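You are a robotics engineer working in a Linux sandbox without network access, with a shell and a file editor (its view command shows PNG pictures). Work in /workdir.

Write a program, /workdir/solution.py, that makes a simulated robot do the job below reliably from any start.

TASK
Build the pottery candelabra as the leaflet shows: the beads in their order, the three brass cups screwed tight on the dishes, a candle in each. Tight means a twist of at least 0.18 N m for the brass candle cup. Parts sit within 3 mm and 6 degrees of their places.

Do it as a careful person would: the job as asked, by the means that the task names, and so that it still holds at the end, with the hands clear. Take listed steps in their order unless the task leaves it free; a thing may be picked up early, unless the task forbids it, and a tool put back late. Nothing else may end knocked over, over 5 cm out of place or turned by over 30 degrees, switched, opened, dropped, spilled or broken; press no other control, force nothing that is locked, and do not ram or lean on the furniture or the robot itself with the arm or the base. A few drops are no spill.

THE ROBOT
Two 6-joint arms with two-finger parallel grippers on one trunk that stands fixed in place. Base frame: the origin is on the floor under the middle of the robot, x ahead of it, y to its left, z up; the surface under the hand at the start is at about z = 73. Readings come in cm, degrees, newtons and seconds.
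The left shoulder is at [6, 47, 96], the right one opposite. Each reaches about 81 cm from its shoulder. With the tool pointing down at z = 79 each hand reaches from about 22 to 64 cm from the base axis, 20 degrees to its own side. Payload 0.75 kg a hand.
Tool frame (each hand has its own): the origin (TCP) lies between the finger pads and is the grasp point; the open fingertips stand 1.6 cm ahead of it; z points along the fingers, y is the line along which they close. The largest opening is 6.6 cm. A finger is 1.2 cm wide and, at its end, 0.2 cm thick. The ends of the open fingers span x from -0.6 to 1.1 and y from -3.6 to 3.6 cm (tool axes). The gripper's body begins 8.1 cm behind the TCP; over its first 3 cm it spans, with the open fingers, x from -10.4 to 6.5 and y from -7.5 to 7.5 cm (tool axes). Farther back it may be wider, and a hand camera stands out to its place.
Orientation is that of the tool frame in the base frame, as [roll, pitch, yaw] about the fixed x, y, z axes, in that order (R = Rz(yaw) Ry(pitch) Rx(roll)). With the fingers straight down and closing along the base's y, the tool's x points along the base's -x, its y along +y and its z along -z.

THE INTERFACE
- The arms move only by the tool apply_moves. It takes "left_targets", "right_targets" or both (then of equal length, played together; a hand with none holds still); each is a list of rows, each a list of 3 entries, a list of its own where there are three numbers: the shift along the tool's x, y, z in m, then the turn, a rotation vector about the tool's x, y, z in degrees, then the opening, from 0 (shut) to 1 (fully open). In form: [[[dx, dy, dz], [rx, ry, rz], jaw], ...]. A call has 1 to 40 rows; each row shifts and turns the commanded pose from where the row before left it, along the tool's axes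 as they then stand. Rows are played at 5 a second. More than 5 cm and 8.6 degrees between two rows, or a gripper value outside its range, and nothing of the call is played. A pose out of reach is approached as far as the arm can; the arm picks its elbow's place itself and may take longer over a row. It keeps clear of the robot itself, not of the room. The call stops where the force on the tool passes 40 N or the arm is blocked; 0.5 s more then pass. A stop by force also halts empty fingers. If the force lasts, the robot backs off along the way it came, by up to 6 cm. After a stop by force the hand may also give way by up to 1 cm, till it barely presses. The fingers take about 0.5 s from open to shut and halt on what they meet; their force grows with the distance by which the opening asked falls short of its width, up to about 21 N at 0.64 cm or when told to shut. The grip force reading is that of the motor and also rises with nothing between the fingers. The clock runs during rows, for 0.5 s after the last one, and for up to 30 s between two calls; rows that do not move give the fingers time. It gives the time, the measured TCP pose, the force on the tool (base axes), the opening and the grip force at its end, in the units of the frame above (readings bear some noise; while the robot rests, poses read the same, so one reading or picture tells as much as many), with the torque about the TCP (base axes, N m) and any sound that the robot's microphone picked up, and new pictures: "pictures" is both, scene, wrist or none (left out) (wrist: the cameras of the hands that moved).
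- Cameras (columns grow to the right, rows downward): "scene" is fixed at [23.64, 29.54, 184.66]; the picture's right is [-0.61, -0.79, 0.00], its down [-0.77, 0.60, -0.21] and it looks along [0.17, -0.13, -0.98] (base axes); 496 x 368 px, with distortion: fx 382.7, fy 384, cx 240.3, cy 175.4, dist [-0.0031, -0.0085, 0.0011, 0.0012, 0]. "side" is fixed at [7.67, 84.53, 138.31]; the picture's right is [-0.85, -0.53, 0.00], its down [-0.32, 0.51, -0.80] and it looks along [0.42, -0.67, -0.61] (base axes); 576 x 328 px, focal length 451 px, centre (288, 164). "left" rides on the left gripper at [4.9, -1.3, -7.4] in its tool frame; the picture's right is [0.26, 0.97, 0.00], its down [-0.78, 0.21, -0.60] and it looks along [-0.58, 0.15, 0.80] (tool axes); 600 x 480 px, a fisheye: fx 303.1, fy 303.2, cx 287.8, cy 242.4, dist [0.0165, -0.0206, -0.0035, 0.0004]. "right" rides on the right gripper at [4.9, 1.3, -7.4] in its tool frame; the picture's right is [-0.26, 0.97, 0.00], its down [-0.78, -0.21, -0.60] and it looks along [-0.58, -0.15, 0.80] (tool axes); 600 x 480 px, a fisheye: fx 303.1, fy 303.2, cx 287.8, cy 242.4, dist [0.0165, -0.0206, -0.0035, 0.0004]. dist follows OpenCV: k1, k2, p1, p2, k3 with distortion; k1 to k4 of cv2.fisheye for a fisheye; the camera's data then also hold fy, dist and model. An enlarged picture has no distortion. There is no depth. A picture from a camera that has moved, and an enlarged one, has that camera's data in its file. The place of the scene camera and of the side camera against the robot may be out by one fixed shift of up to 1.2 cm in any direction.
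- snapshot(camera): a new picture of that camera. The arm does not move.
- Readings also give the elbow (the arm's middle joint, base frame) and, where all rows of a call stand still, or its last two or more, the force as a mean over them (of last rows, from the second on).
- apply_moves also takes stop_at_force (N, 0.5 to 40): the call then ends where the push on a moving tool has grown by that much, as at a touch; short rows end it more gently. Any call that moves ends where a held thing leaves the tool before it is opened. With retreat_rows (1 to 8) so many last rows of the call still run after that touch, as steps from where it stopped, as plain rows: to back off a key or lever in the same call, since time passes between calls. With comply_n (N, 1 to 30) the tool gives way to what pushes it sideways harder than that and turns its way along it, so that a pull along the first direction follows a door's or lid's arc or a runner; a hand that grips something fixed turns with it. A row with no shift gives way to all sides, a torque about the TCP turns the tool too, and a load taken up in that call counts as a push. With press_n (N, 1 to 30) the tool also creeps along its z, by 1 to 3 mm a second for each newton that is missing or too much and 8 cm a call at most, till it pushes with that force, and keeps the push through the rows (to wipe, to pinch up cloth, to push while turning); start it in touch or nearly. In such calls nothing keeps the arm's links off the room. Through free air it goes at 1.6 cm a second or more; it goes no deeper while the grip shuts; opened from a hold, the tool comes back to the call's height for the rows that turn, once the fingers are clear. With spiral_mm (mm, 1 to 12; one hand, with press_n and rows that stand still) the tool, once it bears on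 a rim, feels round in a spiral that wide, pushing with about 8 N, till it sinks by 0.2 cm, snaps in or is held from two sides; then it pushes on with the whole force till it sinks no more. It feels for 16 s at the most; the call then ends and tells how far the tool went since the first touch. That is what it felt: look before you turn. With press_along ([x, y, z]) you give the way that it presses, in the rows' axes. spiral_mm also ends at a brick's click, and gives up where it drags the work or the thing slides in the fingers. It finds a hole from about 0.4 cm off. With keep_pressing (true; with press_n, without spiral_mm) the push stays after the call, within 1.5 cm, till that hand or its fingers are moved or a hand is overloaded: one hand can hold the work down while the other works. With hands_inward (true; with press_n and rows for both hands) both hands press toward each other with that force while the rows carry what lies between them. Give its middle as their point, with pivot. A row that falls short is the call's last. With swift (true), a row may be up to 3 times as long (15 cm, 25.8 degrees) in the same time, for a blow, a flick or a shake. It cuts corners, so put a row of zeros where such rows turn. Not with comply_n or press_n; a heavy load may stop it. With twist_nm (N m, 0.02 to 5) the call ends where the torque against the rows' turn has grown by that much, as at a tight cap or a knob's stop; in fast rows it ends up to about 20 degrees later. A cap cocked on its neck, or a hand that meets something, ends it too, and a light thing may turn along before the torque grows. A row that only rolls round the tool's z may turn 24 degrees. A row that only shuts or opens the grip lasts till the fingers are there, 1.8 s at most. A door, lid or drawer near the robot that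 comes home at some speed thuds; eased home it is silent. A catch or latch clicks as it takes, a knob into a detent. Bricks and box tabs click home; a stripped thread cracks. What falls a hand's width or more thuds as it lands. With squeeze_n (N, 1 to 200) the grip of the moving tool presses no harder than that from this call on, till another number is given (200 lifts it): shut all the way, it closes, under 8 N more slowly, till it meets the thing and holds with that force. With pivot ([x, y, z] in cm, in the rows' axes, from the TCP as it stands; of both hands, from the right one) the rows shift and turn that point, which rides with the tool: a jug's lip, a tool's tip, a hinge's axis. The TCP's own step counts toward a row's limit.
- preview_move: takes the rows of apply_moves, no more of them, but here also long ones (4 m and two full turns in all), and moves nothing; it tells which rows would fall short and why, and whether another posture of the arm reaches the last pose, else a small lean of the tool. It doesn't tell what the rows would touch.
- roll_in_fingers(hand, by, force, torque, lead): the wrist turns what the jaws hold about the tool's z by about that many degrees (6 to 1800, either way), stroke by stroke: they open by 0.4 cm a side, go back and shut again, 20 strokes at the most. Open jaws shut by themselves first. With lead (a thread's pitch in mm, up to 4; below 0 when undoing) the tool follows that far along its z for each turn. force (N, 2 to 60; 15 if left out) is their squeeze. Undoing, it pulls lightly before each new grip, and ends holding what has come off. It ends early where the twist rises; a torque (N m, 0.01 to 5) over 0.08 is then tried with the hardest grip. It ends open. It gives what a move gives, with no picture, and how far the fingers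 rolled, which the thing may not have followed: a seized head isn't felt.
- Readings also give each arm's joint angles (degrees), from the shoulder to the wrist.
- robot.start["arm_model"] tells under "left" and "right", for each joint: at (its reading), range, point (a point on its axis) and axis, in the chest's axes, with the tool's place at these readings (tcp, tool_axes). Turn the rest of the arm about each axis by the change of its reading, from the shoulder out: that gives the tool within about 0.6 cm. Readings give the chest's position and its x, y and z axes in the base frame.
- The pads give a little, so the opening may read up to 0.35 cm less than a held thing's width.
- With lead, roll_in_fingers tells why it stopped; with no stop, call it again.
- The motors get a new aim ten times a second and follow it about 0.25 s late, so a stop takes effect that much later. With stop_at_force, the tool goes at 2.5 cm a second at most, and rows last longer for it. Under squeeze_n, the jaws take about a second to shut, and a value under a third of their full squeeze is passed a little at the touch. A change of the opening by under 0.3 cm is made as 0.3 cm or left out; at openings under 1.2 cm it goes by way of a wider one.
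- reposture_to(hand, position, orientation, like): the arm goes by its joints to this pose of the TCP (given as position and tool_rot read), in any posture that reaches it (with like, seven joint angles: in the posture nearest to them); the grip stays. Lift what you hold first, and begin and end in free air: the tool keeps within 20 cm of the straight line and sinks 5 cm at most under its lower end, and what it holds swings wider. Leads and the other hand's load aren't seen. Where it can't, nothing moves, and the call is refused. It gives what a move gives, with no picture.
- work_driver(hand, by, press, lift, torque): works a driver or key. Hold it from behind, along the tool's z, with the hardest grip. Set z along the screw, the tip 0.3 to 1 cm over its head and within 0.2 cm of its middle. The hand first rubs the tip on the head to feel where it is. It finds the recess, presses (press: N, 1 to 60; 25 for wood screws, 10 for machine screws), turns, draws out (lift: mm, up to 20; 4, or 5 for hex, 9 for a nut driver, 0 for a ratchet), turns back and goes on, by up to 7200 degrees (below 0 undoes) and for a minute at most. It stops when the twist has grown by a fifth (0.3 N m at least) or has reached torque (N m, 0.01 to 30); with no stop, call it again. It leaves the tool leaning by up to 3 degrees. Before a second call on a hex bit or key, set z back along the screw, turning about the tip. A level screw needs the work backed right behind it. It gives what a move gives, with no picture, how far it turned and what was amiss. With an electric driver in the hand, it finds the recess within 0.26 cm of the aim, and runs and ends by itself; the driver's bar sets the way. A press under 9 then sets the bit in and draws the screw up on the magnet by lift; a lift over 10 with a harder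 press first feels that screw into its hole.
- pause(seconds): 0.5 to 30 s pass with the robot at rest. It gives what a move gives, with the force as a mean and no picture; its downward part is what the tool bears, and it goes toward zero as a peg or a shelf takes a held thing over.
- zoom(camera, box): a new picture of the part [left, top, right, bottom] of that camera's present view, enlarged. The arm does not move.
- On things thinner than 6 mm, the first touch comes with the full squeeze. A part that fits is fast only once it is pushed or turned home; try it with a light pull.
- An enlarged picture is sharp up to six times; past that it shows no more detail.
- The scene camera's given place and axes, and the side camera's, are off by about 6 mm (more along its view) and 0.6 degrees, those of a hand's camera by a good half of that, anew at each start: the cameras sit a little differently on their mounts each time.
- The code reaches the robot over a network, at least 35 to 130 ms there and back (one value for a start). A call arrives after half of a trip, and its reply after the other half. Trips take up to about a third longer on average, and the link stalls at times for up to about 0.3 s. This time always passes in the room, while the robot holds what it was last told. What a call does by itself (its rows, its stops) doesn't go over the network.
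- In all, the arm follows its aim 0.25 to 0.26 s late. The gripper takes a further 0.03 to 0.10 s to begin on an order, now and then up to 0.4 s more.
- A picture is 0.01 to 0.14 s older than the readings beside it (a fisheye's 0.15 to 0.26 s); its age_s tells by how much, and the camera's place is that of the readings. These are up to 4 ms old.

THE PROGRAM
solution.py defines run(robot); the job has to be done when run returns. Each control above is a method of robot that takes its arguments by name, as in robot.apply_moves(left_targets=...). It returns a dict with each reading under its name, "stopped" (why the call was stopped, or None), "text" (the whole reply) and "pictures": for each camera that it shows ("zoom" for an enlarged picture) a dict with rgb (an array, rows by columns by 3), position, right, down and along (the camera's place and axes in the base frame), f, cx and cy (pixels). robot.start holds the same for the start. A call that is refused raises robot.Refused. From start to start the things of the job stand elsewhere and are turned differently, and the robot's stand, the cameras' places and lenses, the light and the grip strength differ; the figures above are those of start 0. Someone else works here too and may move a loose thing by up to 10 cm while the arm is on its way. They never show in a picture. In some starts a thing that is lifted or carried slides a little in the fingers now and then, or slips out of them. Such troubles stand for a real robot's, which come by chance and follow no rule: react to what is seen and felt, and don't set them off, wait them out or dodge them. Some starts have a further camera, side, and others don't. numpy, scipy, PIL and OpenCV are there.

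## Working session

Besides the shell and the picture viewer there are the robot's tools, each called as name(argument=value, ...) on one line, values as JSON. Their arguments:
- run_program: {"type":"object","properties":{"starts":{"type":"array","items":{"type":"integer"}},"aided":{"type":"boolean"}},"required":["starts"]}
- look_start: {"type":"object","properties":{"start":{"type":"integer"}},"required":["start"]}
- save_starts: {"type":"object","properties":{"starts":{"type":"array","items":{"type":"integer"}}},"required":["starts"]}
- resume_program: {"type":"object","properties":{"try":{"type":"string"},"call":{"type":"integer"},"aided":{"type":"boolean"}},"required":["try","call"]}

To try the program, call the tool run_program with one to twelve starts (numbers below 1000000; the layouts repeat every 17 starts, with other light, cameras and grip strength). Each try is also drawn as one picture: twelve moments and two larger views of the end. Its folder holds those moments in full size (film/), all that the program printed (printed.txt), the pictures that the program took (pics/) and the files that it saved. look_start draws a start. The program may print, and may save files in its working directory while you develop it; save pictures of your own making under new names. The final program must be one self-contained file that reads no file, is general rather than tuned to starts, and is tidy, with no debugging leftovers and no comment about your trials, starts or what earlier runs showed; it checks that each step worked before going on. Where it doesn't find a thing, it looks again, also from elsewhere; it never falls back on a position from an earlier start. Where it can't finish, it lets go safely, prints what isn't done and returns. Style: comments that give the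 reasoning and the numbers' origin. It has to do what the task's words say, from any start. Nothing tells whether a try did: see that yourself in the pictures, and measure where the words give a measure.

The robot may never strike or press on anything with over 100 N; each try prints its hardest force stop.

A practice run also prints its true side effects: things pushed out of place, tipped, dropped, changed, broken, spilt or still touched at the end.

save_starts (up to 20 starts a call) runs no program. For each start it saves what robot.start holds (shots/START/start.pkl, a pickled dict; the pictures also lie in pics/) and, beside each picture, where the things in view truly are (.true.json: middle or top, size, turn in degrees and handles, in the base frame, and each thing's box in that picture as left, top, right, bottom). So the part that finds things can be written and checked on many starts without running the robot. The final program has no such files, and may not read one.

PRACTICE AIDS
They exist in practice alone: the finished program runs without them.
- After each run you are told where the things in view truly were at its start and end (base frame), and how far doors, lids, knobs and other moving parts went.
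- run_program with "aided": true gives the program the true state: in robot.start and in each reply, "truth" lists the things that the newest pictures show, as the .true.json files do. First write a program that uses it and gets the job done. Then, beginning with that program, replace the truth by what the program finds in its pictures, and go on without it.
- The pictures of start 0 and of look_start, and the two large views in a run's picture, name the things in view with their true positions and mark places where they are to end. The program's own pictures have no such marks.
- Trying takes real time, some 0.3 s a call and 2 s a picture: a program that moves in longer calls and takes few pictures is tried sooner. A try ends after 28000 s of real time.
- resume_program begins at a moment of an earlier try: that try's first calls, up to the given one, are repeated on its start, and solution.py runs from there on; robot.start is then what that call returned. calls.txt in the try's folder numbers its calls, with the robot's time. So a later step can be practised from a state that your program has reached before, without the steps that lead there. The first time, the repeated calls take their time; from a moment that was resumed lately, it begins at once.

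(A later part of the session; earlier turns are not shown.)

```bash
cd /workdir && cat src/p3_arm.py
```

```text
# ------------------------------------------------------------------------------------- the arms

# The links, as robot.start["arm_model"] gives them: the elbow sits 6 cm off the upper arm's line.
UPPER_ARM, FOREARM, HAND = np.array([6.0, 0.0, 30.0]), 30.0, 19.975
LONGEST = 59.3                       # shoulder to wrist; 60.6 with the elbow quite straight
LOWEST = np.array([-170, -100, 14, -150, 7, -168])     # joint ranges, kept off their ends and
HIGHEST = np.array([170, 69.3, 165, 150, 122, 168])    # off the straight wrist
ROW_SHIFT, ROW_TURN, MOST_ROWS = 4.8, 8.3, 40          # just under what apply_moves accepts
# A joint lags its aim by SAG times the weight's leverage on it, and by FRICTION against its way.
SAG = np.array([0, 0.45, 0.42, 0, 1.6, 0])
FRICTION = np.array([0.24, 0.25, 0.4, 0.16, 0.17, 0.33])
LOADED_FRICTION = np.array([0, 0.2, 0, 0, 0, 0])
DOWN = np.diag([-1.0, 1.0, -1.0])    # fingers down, the hand's camera toward the robot


def leaning(bearing, lean):
    """Tool axes with the fingers tipped by `lean` from straight down toward `bearing`."""
    return about(2, bearing) @ about(1, -np.asarray(lean)) @ DOWN


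class Arm:
    """One arm.  Its poses and joint angles are the true ones: the readings plus `zero`."""

    def __init__(self, robot, side):
        self.robot, self.side = robot, side
        self.sign = -1 if side == 'left' else 1
        self.shoulder = (np.array(robot.start['chest position'])
                         + robot.start['arm_model'][side]['point'][1])
        self.zero = np.zeros(6)
        self.way = np.zeros(6)       # the way that each joint last went, from -1 to 1
        self.bias = np.zeros(6)      # the lag that the last free move showed beyond the model's
        self.jaw = 1.0
        self.parked = self.calibrated = self.camera_known = False
        self.held = None             # the Thing in the fingers, its pose in the tool's frame
        self.note(robot.start)
        self.lose_aim()
        p, R = self.forward(self.read)
        picture = robot.start['pictures'][side]
        self.eye = (picture['position'] - p) @ R                     # the camera on the tool
        self.axes = np.array([picture[k] for k in ('right', 'down', 'along')]) @ R

    # ---- kinematics, for one pose or many

    def links(self, q):
        """The joints' axes, a point on each, and the tool's pose."""
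        q = np.asarray(q, float)
        R = np.broadcast_to(np.eye(3), q.shape[:-1] + (3, 3))
        p = np.broadcast_to(self.shoulder, q.shape[:-1] + (3,))
        axes, points = [], []
        for j, (axis, link) in enumerate(((2, 0 * UP), (1, UPPER_ARM), (1, FOREARM * UP),
                                          (2, 0 * UP), (1, 0 * UP), (2, HAND * UP))):
            sign = self.sign if axis == 2 else 1
            axes.append(sign * R[..., axis])
            points.append(p)
            R = R @ about(axis, sign * q[..., j])
            p = p + R @ link
        return np.stack(axes, -2), np.stack(points, -2), p, R

    def forward(self, q):
        return self.links(q)[2:]

    def inverse(self, p, R):
        """Joint angles with the elbow up; a pose out of reach gives a straight elbow."""
        wrist = p - HAND * R[..., 2] - self.shoulder
        upper, offset = norm(UPPER_ARM), np.arctan2(UPPER_ARM[0], UPPER_ARM[2])
        bend = np.arccos(np.clip((norm(wrist) ** 2 - upper ** 2 - FOREARM ** 2)
                                 / (2 * upper * FOREARM), -1, 1))
        tip = (np.arctan2(norm(wrist[..., :2]), wrist[..., 2])
               - np.arctan2(FOREARM * np.sin(bend), upper + FOREARM * np.cos(bend)))
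        bearing = np.arctan2(wrist[..., 1], wrist[..., 0])
        M = np.swapaxes(about(2, np.degrees(bearing)) @ about(1, np.degrees(tip + bend)), -1, -2) @ R
        return np.degrees(np.stack([
            self.sign * bearing, tip - offset, bend + offset,
            self.sign * np.arctan2(M[..., 1, 2], M[..., 0, 2]),
            np.arccos(np.clip(M[..., 2, 2], -1, 1)),
            self.sign * np.arctan2(M[..., 2, 1], -M[..., 2, 0])], -1))

    def spare(self, p, R):
        """How far within reach a pose is, in cm or in units of 5 degrees; below 0 if out."""
        q = self.inverse(p, R) - self.zero
        return np.minimum(LONGEST - norm(p - HAND * R[..., 2] - self.shoulder),
                          np.minimum(q - LOWEST, HIGHEST - q).min(-1) / 5)

    def jacobian(self, q, point):
        """Shift of a point riding on the tool, and the tool's turn, per degree of each joint."""
        axes, points, _, _ = self.links(q)
        return np.c_[np.radians(np.cross(axes, point - points)), axes].T

    def bearing(self, point):
        return np.degrees(np.arctan2(*(point - self.shoulder)[1::-1]))

    # ---- readings

    def note(self, reply):
        roll, pitch, yaw = reply[self.side + '_tool_rot']
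        self.read = self.inverse(np.array(reply[self.side + '_position']),
                                 about(2, yaw) @ about(1, pitch) @ about(0, roll))
        self.opening = reply[self.side + '_finger_gap']
        self.reply = reply
        return reply

    @property
    def q(self):
        return self.read + self.zero

    @property
    def pose(self):
        return self.forward(self.q)

    def picture(self):
        """The hand camera's picture that came with the last move, or else a new one."""
        return (self.reply.get('pictures', {}).pop(self.side, None)
                or self.robot.snapshot(camera=self.side)['pictures'][self.side])

    def view(self, picture=None):
        """What the hand's camera sees, with the fingers masked."""
        p, R = self.pose
        view = View(picture or self.picture(), p + R @ self.eye, self.axes @ R.T)
        view.cover(fingers(self.opening, FINGER[:3]), p, R)
        view.cover(fingers(self.opening, FINGER[2:]), p, R, grow=10)
        return view

    def find_camera(self, pictures):
        """Correct the camera's place on the tool by where the open fingers show in it."""
        model, fits = fingers(FULL_OPENING, FINGER[:2]), []
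        for picture in pictures:
            view = View(picture, self.eye, self.axes)
            view.cover(fingers(FULL_OPENING, ((-1.9, -2, 2, 0, 2.2),) + FINGER[2:]),
                       np.zeros(3), np.eye(3))
            starts = [p for depth in (-0.07, 0, 0.07)
                      for p in search(view, model, -depth * self.eye, np.eye(3), 50)]
            # The cameras sit some 0.35 cm and 0.35 degrees off their given places.
            fits.append(best(Fit(view, model, (p, np.eye(3)), belief(0.35, 0.3),
                                 (10, 6, 4, 3, 2, 1.5, 1.5), (np.zeros(3), np.eye(3)), 0.1)
                             for p in starts))
        fit = best(fits)
        debug('camera', self.side, fit.p, turn_vector(fit.R), [round(f.score, 2) for f in fits])  #DEV
        if fit.score < 0.75:
            raise Trouble(f'the {self.side} fingers do not show in their camera')
        self.eye, self.axes = (self.eye - fit.p) @ fit.R, self.axes @ fit.R
        self.camera_known = True

    # ---- motion

    def lag_at(self, q, way):
        """By how much the aim has to lead the joints when they go this way."""
        axes, points, _, R = self.links(q)
        # The weights of upper arm, forearm and hand, on a lever of 30 cm.
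        centres = ((0.8, points[1:3].mean(0), 1), (0.7, points[2:4].mean(0), 2),
                   (1.0, points[4] + 8 * R[:, 2], 5))
        load = sum(weight * (np.cross(centre - points, UP) * axes).sum(1) * (np.arange(6) <= last)
                   for weight, centre, last in centres) / 30
        return SAG * load + (FRICTION + LOADED_FRICTION * np.abs(load)) * way + self.bias

    def lose_aim(self):
        """At the start and after a stop, the commanded angles can only be guessed."""
        self.way = np.zeros(6)
        self.aim, self.aim_known = self.read + self.lag_at(self.q, 0), False

    def jump(self, q):
        """Go to q by the robot's own planning.  This also makes the aim known again."""
        self.bias, self.way = np.zeros(6), np.zeros(6)
        aim = q - self.zero + self.lag_at(q, 0)
        p, R = self.forward(aim)
        orientation = np.degrees([np.arctan2(R[2, 1], R[2, 2]), -np.arcsin(R[2, 0]),
                                  np.arctan2(R[1, 0], R[0, 0])])
        self.note(self.robot.reposture_to(hand=self.side, position=p.tolist(),
                                          orientation=orientation.tolist(),
                                          like=np.insert(aim, 2, 0).tolist()))
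        self.aim, self.aim_known = aim, True

    def play(self, rows, picture=False, **options):
        """Send rows to the robot.  A stop that was not asked for is trouble."""
        while rows:
            now, rows = rows[:MOST_ROWS], rows[MOST_ROWS:]
            reply = self.note(self.robot.apply_moves(
                pictures='wrist' if picture and not rows else 'none',
                **{self.side + '_targets': now}, **options))
            if reply['stopped']:
                debug('stopped', reply['stopped'])  #DEV
                self.lose_aim()
                if 'left the tool' in reply['stopped']:
                    self.held = None
                if 'twist_nm' in options and 'torque' in reply['stopped']:
                    break
                raise Trouble(reply['stopped'].split(';')[0])
        return reply

    def follow(self, path, picture=False, rest=0, free=True):
        """Go through these joint angles, about one row each.

        The aim leads each joint by its lag.  What is left over at the end of a `free` move,
        one that ends in touch with nothing, is added to that lead.
        """
        rows, last = [], self.q
        for q in path:
            self.way = np.clip(self.way + (q - last) / 0.04, -1, 1)
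            last, goal = q, q - self.zero + self.lag_at(q, self.way)
            rows += self.rows(self.aim, goal)
            self.aim = goal
        # A fisheye's picture is up to 0.26 s old, so the hand rests for two rows before it.
        self.play(rows + [[[0, 0, 0], [0, 0, 0], self.jaw]] * max(rest, 2 * picture), picture)
        debug('  follow', self.side, len(rows), 'miss', last - self.q, 'xyz', self.pose[0] - self.forward(last)[0], 'F', self.reply[self.side + '_wrist_force'], '' if free else 'touch')  #DEV
        if free:
            self.bias = np.clip(self.bias + last - self.q, -1.5, 1.5)

    def rows(self, start, end):
        """Rows for apply_moves that take the aim from one set of joint angles to another."""
        for count in range(1, 200):
            p, R = self.forward(np.linspace(start, end, count + 1))
            shifts = [R[i].T @ (p[i + 1] - p[i]) for i in range(count)]
            turns = [turn_vector(R[i].T @ R[i + 1]) for i in range(count)]
            if norm(shifts).max() < ROW_SHIFT and norm(turns).max() < ROW_TURN:
                break
        return [[(s / 100).tolist(), t.tolist(), self.jaw] for s, t in zip(shifts, turns)]

    def line(self, start, end):
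        """Joint angles along the straight way between two poses."""
        (p0, R0), (p1, R1) = start, end
        twist = turn_vector(R1 @ R0.T)
        t = np.linspace(0, 1, int(norm(p1 - p0) + norm(twist) / 3) + 2)
        return self.inverse(p0 + (p1 - p0) * t[:, None], np.array([turn(twist * k) @ R0 for k in t]))

    def glide(self, path, pace=4.0, **options):
        """Follow a close-set joint path at `pace` cm a row, easing in and out against swinging."""
        p, R = self.forward(path)
        turns = np.degrees(norm(np.diff(R, axis=0).reshape(-1, 9))) / np.sqrt(2)
        way = np.r_[0, np.cumsum(np.maximum(norm(np.diff(p, axis=0)) / pace, turns / 7.5) + 1e-6)]
        count = int(way[-1]) + 1 + (2 if pace > 1 else 0)
        steps = np.minimum(np.minimum(np.arange(count), np.arange(count)[::-1]) * 0.35 + 0.3, 1)
        marks = np.cumsum(steps) / steps.sum() * way[-1]
        self.follow(np.array([np.interp(marks, way, joint) for joint in path.T]).T, **options)

    def move(self, p, R=None, pace=2.0, **options):
        """Go straight to a pose; without R the tool keeps its direction."""
        path = self.line(self.pose, (p, self.pose[1] if R is None else R))
        if np.abs(np.diff(path, axis=0)).max() > 40:
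            raise Trouble(f'the {self.side} wrist would have to flip over')
        self.glide(path, pace, **options)

    def miss(self, point, goal):
        """The way from a point given in the tool's frame to a goal."""
        p, R = self.pose
        return goal - p - R @ point

    def steer(self, point, goal, axis, step, free=True):
        """Take a step along `axis`, and edge a point of the tool toward the line through `goal`.

        The wrist does the edging: the big joints stick and overshoot when they are reversed.
        """
        p, R = self.pose
        sideways = frame(axis)[:, :2].T
        joints = np.array([[0.05, 0, 0, 0, 0, 0], [0, 0, 0, 0, 0.5, 0],
                           [0, 0, 0, 1, 0, -np.cos(np.radians(self.q[4]))]]).T
        J = sideways @ self.jacobian(self.q, p + R @ point)[:3] @ joints
        edge = J.T @ np.linalg.solve(J @ J.T + 0.02 ** 2 * np.eye(2),
                                     sideways @ self.miss(point, goal))
        self.follow([self.inverse(p + step * axis, R) + 0.7 * joints @ edge], free=free)

    def settle(self, point, goal, axis, within):
        """Bring a point of the tool onto the line through `goal` along `axis`."""
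        for _ in range(4):
            if norm(across(self.miss(point, goal), axis)) > within:
                self.steer(point, goal, axis, 0)
        debug('settle %.2f' % norm(across(self.miss(point, goal), axis)))  #DEV

    def thread(self, point, goal, axis, depth):
        """Lower a point of the tool through `goal` to this depth.  Tells whether it got there."""
        last, held_up = np.inf, 0
        for _ in range(24):
            miss = self.miss(point, goal)
            height, off = -miss @ axis, norm(across(miss, axis))
            stuck, last = last - height < 0.08, height
            held_up += stuck
            debug('    thread', frame(axis).T @ -miss, held_up, self.reply[self.side + '_wrist_force'])  #DEV
            if height < -depth or held_up > 7 or off > 0.9:
                break
            # A step of 0.4 cm pushes with some 6 N; much more would swing a part in the fingers.
            # Caught on a chamfer, it is edged round in a small circle until it slips in.
            aside = 0.25 * (stuck and held_up > 1) * frame(axis) @ about(2, 135 * held_up)[:, 0]
            self.steer(point, goal + aside, axis, -0.25 - stuck * (0.08 + 0.03 * held_up),
                       free=height > 0.4)
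        return height < -depth and off < 0.45

    def grip(self, opening):
        """Set the fingers' opening and give them time to get there."""
        self.jaw = min(opening / FULL_OPENING, 1.0)
        self.follow([], rest=3, free=False)

    def release(self, opening):
        """Let go, taking the strain off the joints so that the hand doesn't spring away."""
        self.way = np.zeros(6)
        self.follow([self.q], free=False)
        self.held = None
        self.grip(opening)

    def roll(self, by, pace, **options):
        """Turn the last joint alone, clockwise as the tool looks, at `pace` degrees a row.

        Returns the torque against that turn afterwards, in N m.
        """
        count = int(abs(by) / pace) + 1
        self.aim = self.aim + np.eye(6)[5] * self.sign * by
        self.play([[[0, 0, 0], [0, 0, by / count], self.jaw]] * count, **options)
        return -self.forward(self.read)[1][:, 2] @ self.reply[self.side + '_moment']
```

```bash
cd /workdir && cat src/p4_base.py src/p5_survey.py
```

```text
# ------------------------------------------------------------------ the base, and arm calibration

class Base:
    """The candelabra as built so far, and a Kalman filter on its pose and both arms' zeros.

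    The arms are a few degrees off their readings, mostly through wrong joint zeros.  Each
    sighting of the base from another posture tells more of these.
    """
    ZERO_SPREAD = [1.5, 1.0, 1.0, 4.0, 1.5, 3.0]
    PLAY = np.array([0.07, 0.07, 0.1, 0.2, 0.2, 0.2])     # gear play, which no reading shows

    def __init__(self, arms, p, R):
        self.arms, self.p, self.R = arms, p, R
        self.stacks = [[], [], []]                        # the kinds on each rod, from below
        self.ends_known = False                           # from overhead they look alike
        self.covariance = np.diag(np.r_[self.ZERO_SPREAD * 2, np.zeros(6)] ** 2)
        self.loosen([2.0, 2.0, 0.5, 3.0, 3.0, 3.0])

    def loosen(self, spread):
        """Allow for the base having moved by about so much."""
        self.covariance[12:, 12:] += np.diag(np.square(spread))

    def seat(self, index, kind, level=None):
        """Height over the plate of the middle of a part that sits at this level of a stack."""
        below = self.stacks[index][:level]
        return sum(RISE[k] for k in below) + SHAPES[kind].half

    def mouth(self, index, kind):
        """Height over the plate at which a part's foot has to enter: a rod's tip or a cup's rim."""
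        if kind == 'candle':
            return self.seat(index, 'cup', -1) + SHAPES['cup'].half
        return ROD_LENGTH[index]

    def rods(self):
        return self.p + np.outer(ROD_X, self.R[:, 0])

    @property
    def yaw(self):
        return np.degrees(np.arctan2(self.R[1, 0], self.R[0, 0]))

    def model(self):
        return BARE_BASE + [(SHAPES[kind], np.array([ROD_X[i], 0, self.seat(i, kind, level)]))
                            for i, stack in enumerate(self.stacks)
                            for level, kind in enumerate(stack)]

    def match(self, view, R, spread):
        """The best fit in a view, for a pose that is expected with this covariance."""
        weight, model, expected = np.linalg.inv(spread), self.model(), (self.p, R)
        doubt = np.sqrt(np.linalg.eigvalsh(spread[:3, :3])[-1])
        fit = Fit(view, model, expected, weight, (8, 5, 3, 2, 1.5, 1.5))
        if doubt < 0.25 and fit.score > 0.6:
            return fit
        # Too unsure for a fit from one start: search the picture at several tilts.
        variances, ways = np.linalg.eigh(spread[3:, 3:])
        tilts = [0 * UP] + [sign * np.sqrt(v) * way for v, way in zip(variances, ways.T)
                            for sign in (1, -1) if v > 1.5 ** 2]
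        radius = 20 + 3 * doubt * view.focal[0] / norm(self.p - view.eye)
        starts = [(p, turn(tilt) @ R) for tilt in tilts
                  for p in search(view, model, self.p, turn(tilt) @ R, radius, 1, 0.5)]
        rough = best(Fit(view, model, start, weight, (14, 10, 8, 6, 4, 3, 2), expected, 0.5)
                     for start in starts)
        return best([fit, Fit(view, model, (rough.p, rough.R), weight, (4, 3, 2, 1.5, 1.5), expected)])

    def sight(self, arm, view):
        """Fit the base in a hand's view and learn from it.

        Returns the base's pose as this arm sees it right now, play included.
        """
        slot = 6 * self.arms.index(arm)
        J = arm.jacobian(arm.q, self.p)
        C = np.zeros((6, 18))
        C[:, slot:slot + 6], C[:, 12:] = -J, np.eye(6)
        S = C @ self.covariance @ C.T + (J * self.PLAY ** 2) @ J.T + np.diag([0.03] * 3 + [0.1] * 3) ** 2
        weight, fit = np.linalg.inv(S), self.match(view, self.R, S)
        if not self.ends_known:
            other = self.match(view, self.R @ about(2, 180), S)
            debug('ends %.2f %.2f' % (fit.score, other.score))  #DEV
            if other.score > fit.score:
                fit, self.R = other, self.R @ about(2, 180)
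        surprise = np.r_[fit.p - self.p, turn_vector(fit.R @ self.R.T)]
        debug('sight', arm.side, 'score %.2f len %.0f doubt %.2f' % (fit.score, fit.length, np.sqrt(np.linalg.eigvalsh(S[:3, :3])[-1])), surprise)  #DEV
        show('base', view, fit)  #DEV
        self.fit = fit  #DEV
        if fit.score < 0.5 or fit.length < 15:
            raise Trouble('the base is not where it was expected')
        self.ends_known = True
        gain = self.covariance @ C.T @ weight
        change = gain @ surprise
        self.covariance -= gain @ (S - np.linalg.inv(weight + fit.info)) @ gain.T
        self.covariance[:12, :12] += np.eye(12) * 0.02 ** 2   # keeps the filter from setting hard
        seen_from, was = arm.pose, (fit.p, fit.R)
        for i, each in enumerate(self.arms):
            each.zero = each.zero + change[6 * i:6 * i + 6]
        self.p, self.R = self.p + change[12:15], turn(change[15:]) @ self.R
        shift = arm.pose[1] @ seen_from[1].T
        return arm.pose[0] + shift @ (was[0] - seen_from[0]), shift @ was[1]


# ---------------------------------------------------------------- the table, seen from overhead

TABLE, MAT = 73.0, 73.9              # heights of the table and of the mat on it
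MAP_CORNER, MAP_SCALE, MAP_SIZE = np.array([92.0, 80.0]), 5, (420, 800)    # 5 cells to the cm
MAP_HEIGHT = 75.0                    # the pictures are laid onto this plane, that of most parts
MIDDLE = np.s_[110:335, 175:575]     # x 25 to 70, y -35 to 45: mostly dark mat or light table

# Colours as log(red/green), log(green/blue) and log(green), less those of the ground (the mean
# of mat and table), which takes out the light and the camera's cast: mean and spread.
COLOURS = {
    'mat': ((0.05, -0.03, -0.3), (0.04, 0.05, 0.25)),
    'table': ((-0.04, 0.03, 0.15), (0.035, 0.035, 0.2)),
    'ball': ((-0.48, -0.68, -0.15), (0.15, 0.18, 0.4)),
    'barrel': ((-0.53, 0.0, 0.1), (0.13, 0.12, 0.35)),
    'diamond': ((0.5, -0.05, -0.4), (0.17, 0.13, 0.35)),
    'disc': ((-0.08, 0.6, 0.44), (0.08, 0.2, 0.17)),
    'dish': ((-0.23, -0.24, 0.52), (0.05, 0.07, 0.22)),
    'cup': ((0.22, 0.95, -0.65), (0.17, 0.42, 0.5)),
    'candle': ((-0.1, 0.17, 0.36), (0.07, 0.06, 0.25)),
    'cloth': ((0.39, -0.13, -0.5), (0.05, 0.04, 0.2)),
    'other': ((-0.2, -0.3, -0.5), (0.4, 0.4, 0.9)),
}


def tints(rgb):
    level = np.log(rgb + np.float32(6))
    return np.stack([level[..., 0] - level[..., 1], level[..., 1] - level[..., 2], level[..., 1]], -1)


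def cell(point):
    """Row and column on the map."""
    return (MAP_CORNER - np.asarray(point)[..., :2]) * MAP_SCALE


def oblong(length, width, yaw=0.0):
    """A filter kernel on the map: a round-ended bar, or a disc where it is as wide as long."""
    half = int(length / 2 * MAP_SCALE) + 1
    x, y = np.mgrid[-half:half + 1, -half:half + 1] / MAP_SCALE
    X = np.dstack([x, y]) @ about(2, yaw)[:2, :2]
    X[..., 0] = np.maximum(np.abs(X[..., 0]) - (length - width) / 2, 0)
    return (norm(X) <= width / 2).astype(np.uint8)


def mean_over(image, kernel, hole=None):
    if hole is not None:
        kernel = kernel - np.pad(hole, (len(kernel) - len(hole)) // 2)
    return cv2.filter2D(image, -1, kernel.astype(np.float32) / kernel.sum())


class Thing:
    """A loose part: its kind, its pose, and how well it showed."""

    def __init__(self, kind, p, R, score):
        self.kind, self.shape, self.p, self.R, self.score = kind, SHAPES[kind], p, R, score


def overhead_tiles(robot):
    """The scene camera's view as nine enlarged tiles that overlap a little."""
    height, width = robot.start['pictures']['scene']['rgb'].shape[:2]
    tiles = []
    for column, row in np.ndindex(3, 3):
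        box = (np.array([column, row] * 2) * 0.32 + [0, 0, 0.36, 0.36]) * ([width, height] * 2)
        picture = robot.zoom(camera='scene', box=[round(side) for side in box])['pictures']['zoom']
        tiles.append(View(picture, np.array(picture['position']),
                          np.array([picture[k] for k in ('right', 'down', 'along')])))
    return tiles


class Survey:
    """A map of the table from views that were taken at one place, sorted by colour.

    `regions` are the maps of the mat, the cloth and the leaflet, where they are known already.
    """

    def __init__(self, tiles, regions=None):
        self.tiles, self.eye = tiles, tiles[0].eye
        cells = np.moveaxis(np.indices(MAP_SIZE), 0, -1)
        plane = np.dstack([MAP_CORNER - cells / MAP_SCALE, np.full(MAP_SIZE, MAP_HEIGHT)])
        colour, total = np.zeros(MAP_SIZE + (3,), np.float32), np.zeros(MAP_SIZE, np.float32)
        for tile in tiles:
            pixels = tile.project(plane).astype(np.float32)
            inside = np.minimum(pixels, np.array(tile.mask.shape[::-1]) - 1 - pixels).min(-1)
            weight = np.clip(inside, 0, 40) * tile.shows(pixels) * (angle(self.eye - plane, UP) < 60)
            colour += cv2.remap(tile.smooth, pixels, None, cv2.INTER_LINEAR) * weight[..., None]
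            total += weight
        colour /= np.maximum(total, 1e-6)[..., None]
        self.colour = colour  #DEV
        tint = tints(colour)
        sample = tint[MIDDLE][total[MIDDLE] > 0][::9]
        if regions:
            on_mat = regions[0][MIDDLE][total[MIDDLE] > 0][::9] > 0
        else:
            on_mat = sample[:, 2] < np.percentile(sample[:, 2], [25, 80]).mean()
        if on_mat.all() or not on_mat.any():
            raise Trouble('the mat and the table do not both show')
        for _ in range(1 if regions else 5):
            grounds = np.array([np.median(sample[part], axis=0) for part in (on_mat, ~on_mat)])
            on_mat = norm((sample[:, None] - grounds) * [1, 1, 0.25]).argmin(1) == 0
        tint -= grounds.mean(0)
        odds = {name: np.exp(-0.5 * (((tint - mean) / spread) ** 2).sum(-1)) / np.prod(spread)
                for name, (mean, spread) in COLOURS.items()}
        total = sum(odds.values()) + 0.02
        self.share = {name: (odd / total).astype(np.float32) for name, odd in odds.items()}
        self.ground = self.share['mat'] + self.share['table']
        self.regions = regions or self.find_regions(tint[..., 2] < -0.05)
        self.mat, self.cloth, self.leaflet = self.regions

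    def find_regions(self, dark):
        def large(share, width):
            """Where a colour fills patches at least this wide."""
            patch = (mean_over(share, oblong(1.5, 1.5)) > 0.5).astype(np.uint8)
            patch = cv2.morphologyEx(patch, cv2.MORPH_CLOSE, oblong(1.5, 1.5))
            return cv2.morphologyEx(patch, cv2.MORPH_OPEN, oblong(width, width))
        cloth = large(self.share['cloth'] + self.share['diamond'], 5.5)
        far = np.arange(MAP_SIZE[0])[:, None] < cell([68, 0])[0]       # beyond the work
        leaflet = large((1 - self.ground) * far, 9)
        leaflet &= mean_over(self.share['dish'], oblong(12, 12)) > 0.15
        # The mat is the dark patch in the middle; parts on it may have bitten off corners.
        dark = (cv2.blur(self.share['mat'] * dark, (3, 3)) > 0.5).astype(np.uint8)
        _, patches = cv2.connectedComponents(cv2.morphologyEx(dark, cv2.MORPH_OPEN, oblong(2, 2)))
        middle = patches[MIDDLE]
        cells = np.argwhere(patches == np.bincount(middle[middle > 0], minlength=2).argmax())
        mat = np.zeros(MAP_SIZE, np.uint8)
        if len(cells):
            corners = cv2.boxPoints(cv2.minAreaRect(cells[:, ::-1].astype(np.float32)))
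            cv2.fillPoly(mat, [np.round(corners).astype(np.int32)], 1)
        return mat, cloth, leaflet

    def place(self, row_column, height):
        """The point at this height that shows at a cell of the map."""
        seen = np.r_[MAP_CORNER - np.array(row_column) / MAP_SCALE, MAP_HEIGHT]
        return self.eye + (seen - self.eye) * (height - self.eye[2]) / (MAP_HEIGHT - self.eye[2])

    def shown_at(self, points):
        """The cells of the map at which points show."""
        rays = points - self.eye
        return cell(self.eye + rays * (MAP_HEIGHT - self.eye[2]) / rays[..., 2:])

    def floor(self, row_column):
        row, column = np.clip(np.round(row_column).astype(int), 0, np.array(MAP_SIZE) - 1)
        return MAT if self.mat[row, column] else TABLE

    def find_base(self):
        """The plate's pose, but for which end is which, or None."""
        pale = cv2.resize(self.share['dish'] * (1 - self.leaflet), None, fx=0.5, fy=0.5,
                          interpolation=cv2.INTER_AREA)
        found = []
        for yaw in range(0, 180, 3):
            inner, outer = oblong(14.2, 4.4, yaw), oblong(16.2, 6.4, yaw)   # at half scale
            match = mean_over(pale, inner) - mean_over(pale, outer, inner)
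            found.append((match.max(), yaw, np.unravel_index(match.argmax(), match.shape)))
        score, yaw, where = max(found)
        where, along = 2 * np.array(where) + 0.5, about(2, yaw)[:, 0]
        debug('base in map %.2f' % score, yaw)  #DEV
        if score < 0.35:
            return None
        floors = [self.floor(where + MAP_SCALE * x * along[:2]) for x in (-12, 0, 12)]
        height = (np.mean(floors) + floors[1]) / 2 + PLATE_THICKNESS
        return self.place(where, height), about(2, yaw)

    def patch(self, model, p, R):
        """The cells of the map that a model covers."""
        covered = np.zeros(MAP_SIZE, np.uint8)
        for shape, offset in model:
            cells = self.shown_at((shape.cloud + offset) @ R.T + p)[:, ::-1]
            cv2.fillPoly(covered, [cv2.convexHull(np.round(8 * cells).astype(np.int32))], 1, shift=3)
        return covered

    def hints(self, free):
        """Patches of a part's colour and size with bare ground round them: (kind, cells)."""
        for kind, shape in SHAPES.items():
            share = self.share[kind] + (kind == 'diamond') * self.share['cloth']
            core, reach = 1.7 * shape.radius, 2 * max(shape.radius, shape.half) + 0.6
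            ring = oblong(reach + 2, reach + 2), oblong(reach, reach)
            match = ((mean_over(share * free, oblong(core, core)) - mean_over(share, *ring))
                     * np.clip(2 * mean_over(self.ground, *ring), 0, 1))
            cells = np.argwhere((share + self.share['other']) * free > 0.3)
            while match.max() > 0.2:
                where = np.unravel_index(match.argmax(), MAP_SIZE)
                cv2.circle(match, (int(where[1]), int(where[0])), int(0.6 * reach * MAP_SCALE), 0, -1)
                for _ in range(3):
                    blob = cells[norm(cells - where) < 0.5 * reach * MAP_SCALE]
                    where = blob.mean(0) if len(blob) else where
                if len(blob) > 20:
                    yield kind, blob

    def try_as(self, kind, blob, lying):
        """The thing that a patch shows if it is of this kind, scored by outline and colour."""
        shape, where = SHAPES[kind], blob.mean(0)
        p = self.place(where, self.floor(where) + (shape.radius if lying else shape.half))
        tile = min(self.tiles, key=lambda t: np.abs(t.project(p) / t.mask.shape[::-1] - 0.5).max())
        if lying:
            along = np.r_[np.linalg.eigh(np.cov(blob.T))[1][:, 1], 0]
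            starts = [(p, frame(along @ about(2, yaw))) for yaw in (-35, 0, 35, 145, 180, 215)]
        else:
            starts = [(q, np.eye(3)) for q in search(tile, alone(shape), p, np.eye(3), 14)]
        fit = best(Fit(tile, alone(shape), start, belief([0.7, 0.7, 0.2], [4, 4, 15]),
                       (5, 3, 2, 1.5, 1.5)) for start in starts)
        patch = self.patch(alone(shape), fit.p, fit.R)
        inside, border = patch > 0, cv2.dilate(patch, oblong(1.4, 1.4)) > patch
        if not inside.any():
            return Thing(kind, p, np.eye(3), 0), inside
        contrast = self.ground[border].mean() - self.ground[inside].mean()
        score = 0.35 * fit.score + 0.4 * contrast + 0.25 * self.share[kind][inside].mean()
        return Thing(kind, fit.p, fit.R if lying else np.eye(3), score), inside

    def count_as_ground(self, model, p, R):
        """Make the pale plate part of the ground, so that a coloured part shows on it."""
        plate = cv2.dilate(self.patch(model, p, R), oblong(1.4, 1.4))
        for name in ('dish', 'candle', 'other'):
            self.ground += self.share[name] * plate
            self.share[name] *= 1 - plate

    def find_things(self, model, p, R):
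        """All that may be loose parts, beside the candelabra that stands at this pose."""
        taken = cv2.dilate(self.patch(model, p, R), oblong(1.4, 1.4)) | self.leaflet | self.cloth
        taken[int(cell([16, 0])[0]):] = 1                  # the robot's own place
        # Glare and shade make the yellowish parts look alike, so each is tried as all of them.
        alike, guesses = ('disc', 'dish', 'cup', 'candle'), []
        for hint, blob in self.hints(1 - taken):
            for kind in alike if hint in alike else (hint,):
                guesses += [self.try_as(kind, blob, lying)
                            for lying in range(1 + (kind in ('barrel', 'cup', 'candle')))]
        things = []
        for thing, inside in sorted(guesses, key=lambda guess: -guess[0].score):
            if thing.score > 0.4 and taken[inside].mean() < 0.35:
                things.append(thing)
                taken |= inside
        return things
```

```bash
cd /workdir && cat src/p6_room.py src/p7_plan.py
```

```text
# ------------------------------------------------------------------------------ keeping clear

# Balls (x, y, z, radius) that fill a finger, with y counted from half the opening, and the rest
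# of the hand: its rail, the camera in use, the second camera on the far side, and the wrist.
FINGER_BALLS = np.array([(x, y, z, r) for *xs, y, z, r in (
    (0.05, 0.55, 0.15, 1.4, 0.27), (-0.2, 0.65, 0.38, 0.6, 0.38), (-0.45, 0.75, 0.66, -0.5, 0.55),
    (-0.7, 0.8, 1.0, -1.7, 0.75), (-0.9, 0.9, 1.3, -3.0, 1.0), (-1.6, 1.6, 1.65, -4.6, 1.3),
    (-1.7, 1.7, 1.85, -6.2, 1.4)) for x in xs])
HAND_BALLS = np.array([(x, y, -8.7, 1.8) for x in (-1.6, 1.6) for y in (-6.2, -3.1, 0, 3.1, 6.2)]
                      + [(5.2, y, -8.6, 1.8) for y in (-1.3, 1.3)]
                      + [(-5.5, 0, -10.8, 2.2), (-9.8, 0, -11.7, 3.4)]
                      + [(0, 0, z, 3.4) for z in (-13, -16.5, -20)])
NO_WAY = 1000.0                      # the cost of what can't be done


def outside(sideways, upward):
    """Signed distance from a body, given those from its side and from its end."""
    return (np.hypot(np.maximum(sideways, 0), np.maximum(upward, 0))
            + np.minimum(np.maximum(sideways, upward), 0))


def off_plate(points):
    """Level distance from the plate's outline, for points in the base's frame."""
    return outside(np.abs(points[..., 0]) - 12.3, np.abs(points[..., 1]) - PLATE_HALF_WIDTH + 2) - 2


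class Room:
    """Everything that stands on the table, for working out how close a hand comes to it."""

    def __init__(self, survey, things, base):
        self.things, self.base = things, base
        self.shift = np.zeros(3)     # where the arms find things, less where the survey saw them

        def distances(region):
            away, within = (cv2.distanceTransform(part.astype(np.uint8), cv2.DIST_L2, 5)
                            for part in (region == 0, region > 0))
            return np.clip(away - within, -500, 500) / MAP_SCALE
        self.regions = survey.regions
        self.maps = np.dstack([distances(region) for region in self.regions])

    def slide(self, offset):
        """Move all that the survey saw, once a hand has seen how far off it is."""
        self.shift = self.shift + offset * [1, 1, 0]
        for thing in self.things:
            thing.p = thing.p + offset * [1, 1, 0]

    def level_gaps(self, points):
        """Level distances from the mat, the cloth and the leaflet; below 0 inside."""
        cells = np.clip(np.round(cell(points - self.shift)).astype(int), 0, np.array(MAP_SIZE) - 1)
        return np.moveaxis(self.maps[cells[..., 0], cells[..., 1]], -1, 0)

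    def floor(self, points):
        return np.where(self.level_gaps(points)[0] < 0, MAT, TABLE)

    def gaps(self, points, radii, without=()):
        """The gaps between balls and each obstacle, along a new last axis."""
        mat, cloth, leaflet = self.level_gaps(points)
        height, base = points[..., 2] - TABLE, self.base
        gaps = [np.minimum(height, outside(mat, height - (MAT - TABLE))),
                outside(cloth, height - np.clip(4 - cloth, 4, 10)) + 1,   # a soft heap, 10 cm high
                leaflet + 0.2 * np.maximum(height - 2, 0)]                # it leans back
        bodies = [(t.p, t.R[:, 2], t.shape) for t in self.things if t not in without]
        if base not in without:
            local = (points - base.p) @ base.R
            gaps.append(outside(off_plate(local), local[..., 2]))
            bodies += [(base.p + base.R @ offset, base.R[:, 2], shape)
                       for shape, offset in base.model()[1:]]
        low, high = points.reshape(-1, 3).min(0) - 12, points.reshape(-1, 3).max(0) + 12
        for centre, axis, shape in bodies:
            if (low < centre).all() and (centre < high).all():
                relative = points - centre
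                along = relative @ axis
                beside = np.sqrt(np.maximum((relative ** 2).sum(-1) - along ** 2, 0))
                gaps.append(outside(beside - shape.radius, np.abs(along) - shape.half))
        return np.stack(gaps, -1) - np.asarray(radii)[..., None]

    def arm_gaps(self, arm, q, opening, without=(), held=None):
        """The least gap between the arm and each obstacle, for each set of joint angles."""
        _, joints, p, R = arm.links(q)
        finger = FINGER_BALLS + [0, opening / 2, 0, 0]
        balls = [finger, finger * [1, -1, 1, 1], HAND_BALLS]
        if held:
            reach = max(held.shape.half - 0.6 * held.shape.radius, 0)
            balls.append([np.r_[held.p + k * reach * held.R[:, 2], 1.15 * held.shape.radius]
                          for k in (-1, 0, 1)])
        balls = np.vstack(balls)
        forearm = [joints[..., 4, :] * (1 - k) + joints[..., 2, :] * k for k in (0.15, 0.3, 0.5)]
        points = np.concatenate([p[..., None, :] + balls[:, :3] @ np.swapaxes(R, -1, -2),
                                 np.stack(forearm, -2)], -2)
        gaps = self.gaps(points, np.r_[balls[:, 3], [3.3] * 3], without)
        gaps[..., :2 * len(finger), 0] += 0.6              # the fingertips may brush the floor
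        return gaps.min(-2)

    def cost(self, arm, p, R, opening, stations, without=()):
        """How awkward it is to work at each of these poses.

        The hand also has to pass `stations`: (cm back along the tool, cm up) from the pose.
        """
        back, up = np.array(stations, float).T[..., None]
        points = p[..., None, :] - back * R[..., None, :, 2] + up * UP
        axes = np.broadcast_to(R[..., None, :, :], points.shape + (3,))
        spare = arm.spare(points, axes).min(-1)
        able = (spare > 0) & (R[..., 2, 2] < -0.2)
        cost = np.full(spare.shape, NO_WAY)
        if able.any():
            q = arm.inverse(points[able], axes[able])
            gaps = self.arm_gaps(arm, q, opening, without).min(1)
            cost[able] = (np.square(np.maximum(1.5 - gaps, 0)).sum(-1)
                          + 40 * np.maximum(0.2 - gaps, 0).sum(-1)
                          + 0.7 * np.square(np.maximum(2 - spare[able], 0))
                          + np.square(q[:, 0, 3] / 90) + np.square(q[:, 0, 5] / 150)
                          + NO_WAY * (gaps.min(-1) < -0.3))
        return cost

    def route(self, arm, p, R):
        """A joint path to a pose: up, across at the lowest height that is clear, and down."""
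        def raised(point, axes, height):
            point = np.r_[point[:2], max(height, point[2])]
            while norm(point - HAND * axes[:, 2] - arm.shoulder) > LONGEST + 0.5:
                point = point + 0.3 * unit((arm.shoulder - point) * [1, 1, 0])
            return point, axes
        for height in np.arange(min(arm.pose[0][2], p[2]), 108, 2):
            first, last = raised(*arm.pose, height), raised(p, R, height)
            over = np.linspace(arm.inverse(*first), arm.inverse(*last), 40)
            opening = max(arm.opening, arm.jaw * FULL_OPENING)
            if self.arm_gaps(arm, over, opening, held=arm.held).min() > 2.2:
                break
        return np.vstack([arm.line(arm.pose, first), over, arm.line(last, (p, R))])


# ------------------------------------------------------------------------------------- planning

# Where a part is gripped: the tool's x and z at which its middle sits, and how far up its own
# axis the grip is moved.  Flat parts sit near the fingertips, which then stay off the floor; a
# cup sits on the tool's axis, round which it is turned; a candle's foot stays free for the cup.
GRIPS = {'diamond': (0.3, 0.9, 0), 'ball': (0.3, 0.9, 0), 'barrel': (0.3, 0.9, 0),
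         'disc': (0.3, 1.2, 0), 'dish': (0.3, 1.1, 0.25), 'cup': (0.05, 1.1, 0),
         'candle': (0.3, 1.1, 1.8)}
BEADS = ('diamond', 'ball', 'barrel', 'disc')          # these may go on either way up
LEANS = np.r_[0:50:5, 50:66:2, 70, 75:180:15]    # angles between the fingers and a part's axis
# The tilts at which a part can be let go on the table, each with its cost: a squat part rocks
# upright from 20 degrees (a cup tips at 40), a long one may also be laid on its side, and a dish
# that is stood on its rim falls onto its foot.
SET_DOWN = ({kind: ((0, 0), (20, 6)) for kind in SHAPES}
            | {'cup': ((0, 0), (20, 6), (90, 20)), 'dish': ((0, 0), (20, 6), (70, 20))}
            | {kind: ((0, 0), (90, 20)) for kind in ('barrel', 'candle')})
LOOK = (5, 3)                        # a hand looks at its work from so far back and so far up
HOVER = 3.0                          # a part is first held this high over its rod
UPRIGHT_REACH = 53.5                 # from a shoulder, fingers down; 56.7 with nothing to spare


def gripped(kind, lean):
    """A part as it sits in the fingers, with its pose in the tool's frame."""
    x, z, up = GRIPS[kind]
    R = leaning(0, lean).T
    return Thing(kind, np.array([x, 0, z]) - up * R[:, 2], R, 1.0)


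def open_for(kind, room):
    """The fingers' opening that leaves this much room on each side of a part."""
    return min(2 * (SHAPES[kind].radius + room), FULL_OPENING)


def resting_height(shape, axis):
    """Height of a part's middle over the floor that it touches."""
    return -(shape.cloud @ frame(axis)[2]).min()


class Plan:
    """A pose at which an arm has a part in its fingers, and how awkward that is."""

    def __init__(self, cost, arm, held, p, R, thing=None):
        self.cost, self.arm, self.held, self.p, self.R, self.thing = cost, arm, held, p, R, thing
        self.tightness = cost        # the share of the cost that comes from this pose alone

    @property
    def possible(self):
        return self.cost < NO_WAY / 2


def cheapest(plans):
    return min(plans, key=lambda plan: plan.cost, default=Plan(NO_WAY, None, None, None, None))


class Planner:
    """Chooses hands, grips and places."""

    def __init__(self, arms):
        self.arms, self.room = arms, None
        self.failures = []           # places at which a grip has come to nothing
        self.variety = 0.0           # grows with trouble, so that a new try is made another way
        self.random = np.random.default_rng(0)

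    def distances(self, points):
        """Level distances from each arm's shoulder, along a new first axis."""
        return np.array([norm((points - arm.shoulder)[..., :2]) for arm in self.arms])

    def pose(self, arm, held, point, axis, opening, stations, without=(), extra=None):
        """The best of all tool poses that have a held part at this point, along this axis."""
        # One of them points straight away from the shoulder, for the longest reach.
        x, y, _ = (point - arm.shoulder) * [1, 1, 0] @ frame(axis)
        R = (frame(axis) @ about(2, np.degrees(np.arctan2(y, x)) + np.arange(0, 360, 10))
             @ swing(DOWN @ held.R[:, 2], UP) @ DOWN)
        p = point - R @ held.p
        cost = self.room.cost(arm, p, R, opening, stations, without)
        cost += self.variety * self.random.random(len(cost)) + (extra(p, R) if extra else 0)
        return Plan(cost.min(), arm, held, p[cost.argmin()], R[cost.argmin()])

    def mount(self, arm, held, index):
        """How to put a held part into its place on a rod."""
        base, lean = self.room.base, angle(held.R[:, 2], -UP)
        seat = base.seat(index, held.kind)
        rise = base.mouth(index, held.kind) + HOVER + held.shape.half - seat
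        plan = self.pose(arm, held, base.p + base.R @ [ROD_X[index], 0, seat], base.R[:, 2],
                         open_for(held.kind, 0.6), [(0, 0), (0, rise), LOOK])
        if held.kind == 'cup':       # it has to run true when the last joint turns
            plan.cost += NO_WAY * (lean > 4 or norm(held.p[:2]) > 0.35)
        else:                        # from a leaning hand, the camera sees under the part
            plan.cost += (max(30 - lean, 0) / 20) ** 2
        return plan

    def mounters(self, kind, index):
        """The arms that could mount a part of this kind with a good grip."""
        held = gripped(kind, 0 if kind == 'cup' else 35)
        return [arm for arm in self.arms if self.mount(arm, held, index).possible]

    def onward(self, arm, kind, index):
        """For each lean of the grip, the cost of all that follows it.

        Where a part can't be mounted at once it is set down and taken anew: upright, for which
        the camera under the hand allows a lean of 55, or else lying and turned another way.
        """
        costs = np.full(len(LEANS), NO_WAY)
        for tilt, cost in SET_DOWN[kind]:
            costs = np.minimum(costs, np.where(np.abs(LEANS - tilt) <= 55, 15 + cost, NO_WAY))
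        if index is None:
            return costs
        costs += 10 * (arm not in self.mounters(kind, index))
        return np.minimum(costs, [self.mount(arm, gripped(kind, lean), index).cost for lean in LEANS])

    def grasp(self, things, index, current=None):
        """The best grip on one of these things of one kind, given the rod that it is for.

        With `current`, a plan whose hand is already there, small changes are preferred.
        """
        plans = []
        for arm in self.arms if things else ():
            kind, onward = things[0].kind, self.onward(arm, things[0].kind, index)
            stay = current and arm is current.arm
            extra = (lambda p, R: norm((R - current.R).reshape(-1, 9))) if stay else None
            for thing in things:
                axes = [thing.R[:, 2]] + [-thing.R[:, 2]] * (kind in BEADS)
                more = (30 * max(0.6 - thing.score, 0) + 4 * (current is not None and not stay)
                        + arm.parked + 8 * sum(norm(thing.p - p) < 3 for p in self.failures))
                # The farthest go first, while the stacks that the arm passes over are low.
                more -= 0.8 * max(self.distances(thing.p).min() - 62, 0)
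                for axis in axes:
                    for lean, later in zip(LEANS, onward):
                        if later < NO_WAY / 2 and abs(angle(axis, UP) - lean) < 75:
                            plan = self.pose(arm, gripped(kind, lean), thing.p, axis,
                                             open_for(kind, 1.0), [(0, 0), (2.5, 0), LOOK, (0, 4)],
                                             [thing], extra)
                            plan.cost, plan.thing = plan.cost + later + more, thing
                            plans.append(plan)
        return cheapest(plans)

    def blocker(self, things, index):
        """The part that should be moved aside before one of these things is gripped, if any."""
        room, plan = self.room, self.grasp(things, index)
        if plan.possible and plan.tightness < 10:
            return None
        everything, costs = room.things, {None: min(plan.cost, NO_WAY / 2) - 8}
        for other in everything:
            if other not in things and any(norm(other.p - thing.p) < 16 for thing in things):
                room.things = [thing for thing in everything if thing is not other]
                costs[other] = self.grasp(things, index).cost
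        room.things = everything
        return min(costs, key=costs.get)

    def set_down(self, arm, index=None, shift=None):
        """Where to put the held part, to take it anew for a rod or to let the base pass."""
        room, held = self.room, arm.held
        spots = np.mgrid[24:66:3, -45:46:3, 0:1].reshape(3, -1).T.astype(float)
        spots[:, 2] = room.floor(spots)
        free = room.gaps(spots + 2 * UP, 0)[:, 1:].min(1)
        if shift is not None:
            free = np.minimum(free, self.swept(spots, shift[None])[0])
        next_arms = self.arms if index is None else self.mounters(held.kind, index) or self.arms
        away = np.array([norm((spots - each.shoulder)[:, :2]) for each in next_arms])
        size = max(held.shape.radius, held.shape.half)
        cost = (np.maximum(np.abs(away.min(0) - 42) - 8, 0) + 0.4 * np.maximum(9 - free, 0) ** 2
                + 0.05 * norm(spots - arm.pose[0]) + 2 * (away.min(0) > 52)
                + NO_WAY * (free < size + 2) + NO_WAY * (np.abs(room.level_gaps(spots)[0]) < size + 1.5)
                + NO_WAY * (norm((spots - arm.shoulder)[:, :2]) > 72))
        plans = []
        for k in np.argsort(cost)[:100]:
            for tilt, more in SET_DOWN[held.kind]:
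                for yaw in range(0, 360, 30) if tilt > 45 else (0,):
                    if cheapest(plans).cost > cost[k] + more + 2:
                        axis = (about(2, arm.bearing(spots[k]) + yaw) @ about(1, tilt))[:, 2]
                        point = spots[k] + resting_height(held.shape, axis) * UP
                        plan = self.pose(arm, held, point, axis, open_for(held.kind, 0.8),
                                         [(0, 0), (0, 4), LOOK])
                        if tilt == 90 and plan.possible:   # it must then lie right for a new grip
                            plan.cost += min(self.pose(each, gripped(held.kind, 60), point, axis, 5,
                                                       [(0, 0), LOOK]).cost for each in next_arms)
                        plan.cost += cost[k] + more
                        plans = [cheapest(plans + [plan])]
        return cheapest(plans)

    def swept(self, points, shifts):
        """For each shift of the base, how near its plate comes to each point on the way."""
        base = self.room.base
        places = base.p + shifts[:, None, None] * np.linspace(0, 1, 12)[:, None]
        return off_plate((points[:, None] - places) @ about(2, base.yaw)).min(-1)

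    def drag(self):
        """How to pull the base to where the cups can be screwed on from straight above.

        Returns the shift, the things in its way, and the grip on the middle rod.
        """
        room, base = self.room, self.room.base
        shifts = np.mgrid[-28:1, -24:25, 0:1].reshape(3, -1).T.astype(float)
        shifts = shifts[shifts[:, 0] <= -0.03 * np.abs(shifts[:, 1])]    # never up onto the mat
        rim = np.mgrid[-15:16:2, -5.4:5.5:5.4, 0:1].reshape(3, -1).T @ about(2, base.yaw).T
        rim = base.p + shifts[:, None] + rim
        on_mat = (room.floor(rim) == MAT).mean(1)
        points = np.array([thing.p for thing in room.things]).reshape(-1, 3)
        gaps = self.swept(points, shifts) - [thing.shape.radius for thing in room.things]
        rods = base.rods() + shifts[:, None]
        nearer, farther = np.sort(self.distances(rods), 0)
        # Half on the mat it would rock on the mat's edge.  The robot's stand begins at x = 18.
        cost = (0.2 * norm(shifts) + 3 * (on_mat % 1 > 0) + 40 * on_mat * (1 - on_mat)
                + 5 * (gaps < 1.5).sum(1) + 0.5 * (gaps < 4).sum(1)
                + 0.5 * np.maximum(nearer.max(1) - UPRIGHT_REACH + 2, 0)
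                + 0.5 * np.maximum(farther - 64, 0).sum(1)
                + NO_WAY * (nearer.max(1) > UPRIGHT_REACH) + NO_WAY * (rim[..., 0].min(1) < 18.5))
        # To reach a far part the arm lies low over the last 32 cm, where no rod should stand.
        for point, distances in zip(points, self.distances(points).T):
            if distances.min() > 64:
                back = unit((self.arms[distances.argmin()].shoulder - point) * [1, 1, 0])
                lane = point + np.clip((rods - point) @ back, 0, 32)[..., None] * back
                cost += np.maximum(11 - norm((rods - lane)[..., :2]).min(1), 0)
        for k in np.argsort(cost)[:40]:
            in_way = [thing for thing, gap in zip(room.things, gaps[k]) if gap < 1.5]
            plan = cheapest(self.pinch(arm, lean, shifts[k], in_way)
                            for arm in self.arms for lean in (30, 38, 46))
            if cost[k] < NO_WAY / 2 and plan.cost < 25:
                return shifts[k], in_way, plan
        raise Trouble('there is no way to bring the base within reach')

    def pinch(self, arm, lean, shift, gone):
        """A grip on the middle rod, low down so that the base doesn't tip when it is pulled."""
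        room, held = self.room, gripped('ball', lean)

        def on_the_way(p, R):
            return sum(room.cost(arm, p + share * shift, R, 3.0, [(0, 0), LOOK], gone + [room.base])
                       for share in (0.33, 0.67, 1)) / 2
        return self.pose(arm, held, room.base.p + 2.2 * room.base.R[:, 2], room.base.R[:, 2], 3.0,
                         [(0, 0), LOOK], gone, on_the_way)

    def overview(self, arm, lean, roll):
        """A pose near this lean and roll from which the hand's camera sees the whole base."""
        middle = self.room.base.p + 3 * UP
        more, distance = np.mgrid[0:40:2, 25:38:3].reshape(2, -1)
        R = leaning(arm.bearing(middle), lean + more) @ about(2, roll)
        # The base then shows just clear of the fingers, 13 degrees inward from the tool's z.
        ahead = np.array([4.9, 0, -7.4]) + np.outer(distance, about(1, -13)[:, 2])
        p = middle - (R @ ahead[..., None])[..., 0]
        cost = self.room.cost(arm, p, R, FULL_OPENING, [(0, 0), (-2, 0)]) + 0.3 * more + 0.5 * distance
        return Plan(cost.min(), arm, None, p[cost.argmin()], R[cost.argmin()])

    def viewpoint(self, point, turn_away):
        """A pose from which a hand's camera sees a point from 16 cm, from a side that varies."""
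        ahead = Thing('ball', np.array([0.3, 0, 8.0]), leaning(0, 30).T, 1.0)

        def side(arm):
            wanted = about(2, arm.bearing(point) + (0, 50, -50, 20)[turn_away % 4])[:, 0]
            return lambda p, R: 3 * arm.parked - 10 * R[:, :, 2] @ wanted
        return cheapest(self.pose(arm, ahead, point, UP, FULL_OPENING, [(0, 0)], extra=side(arm))
                        for arm in self.arms)
```

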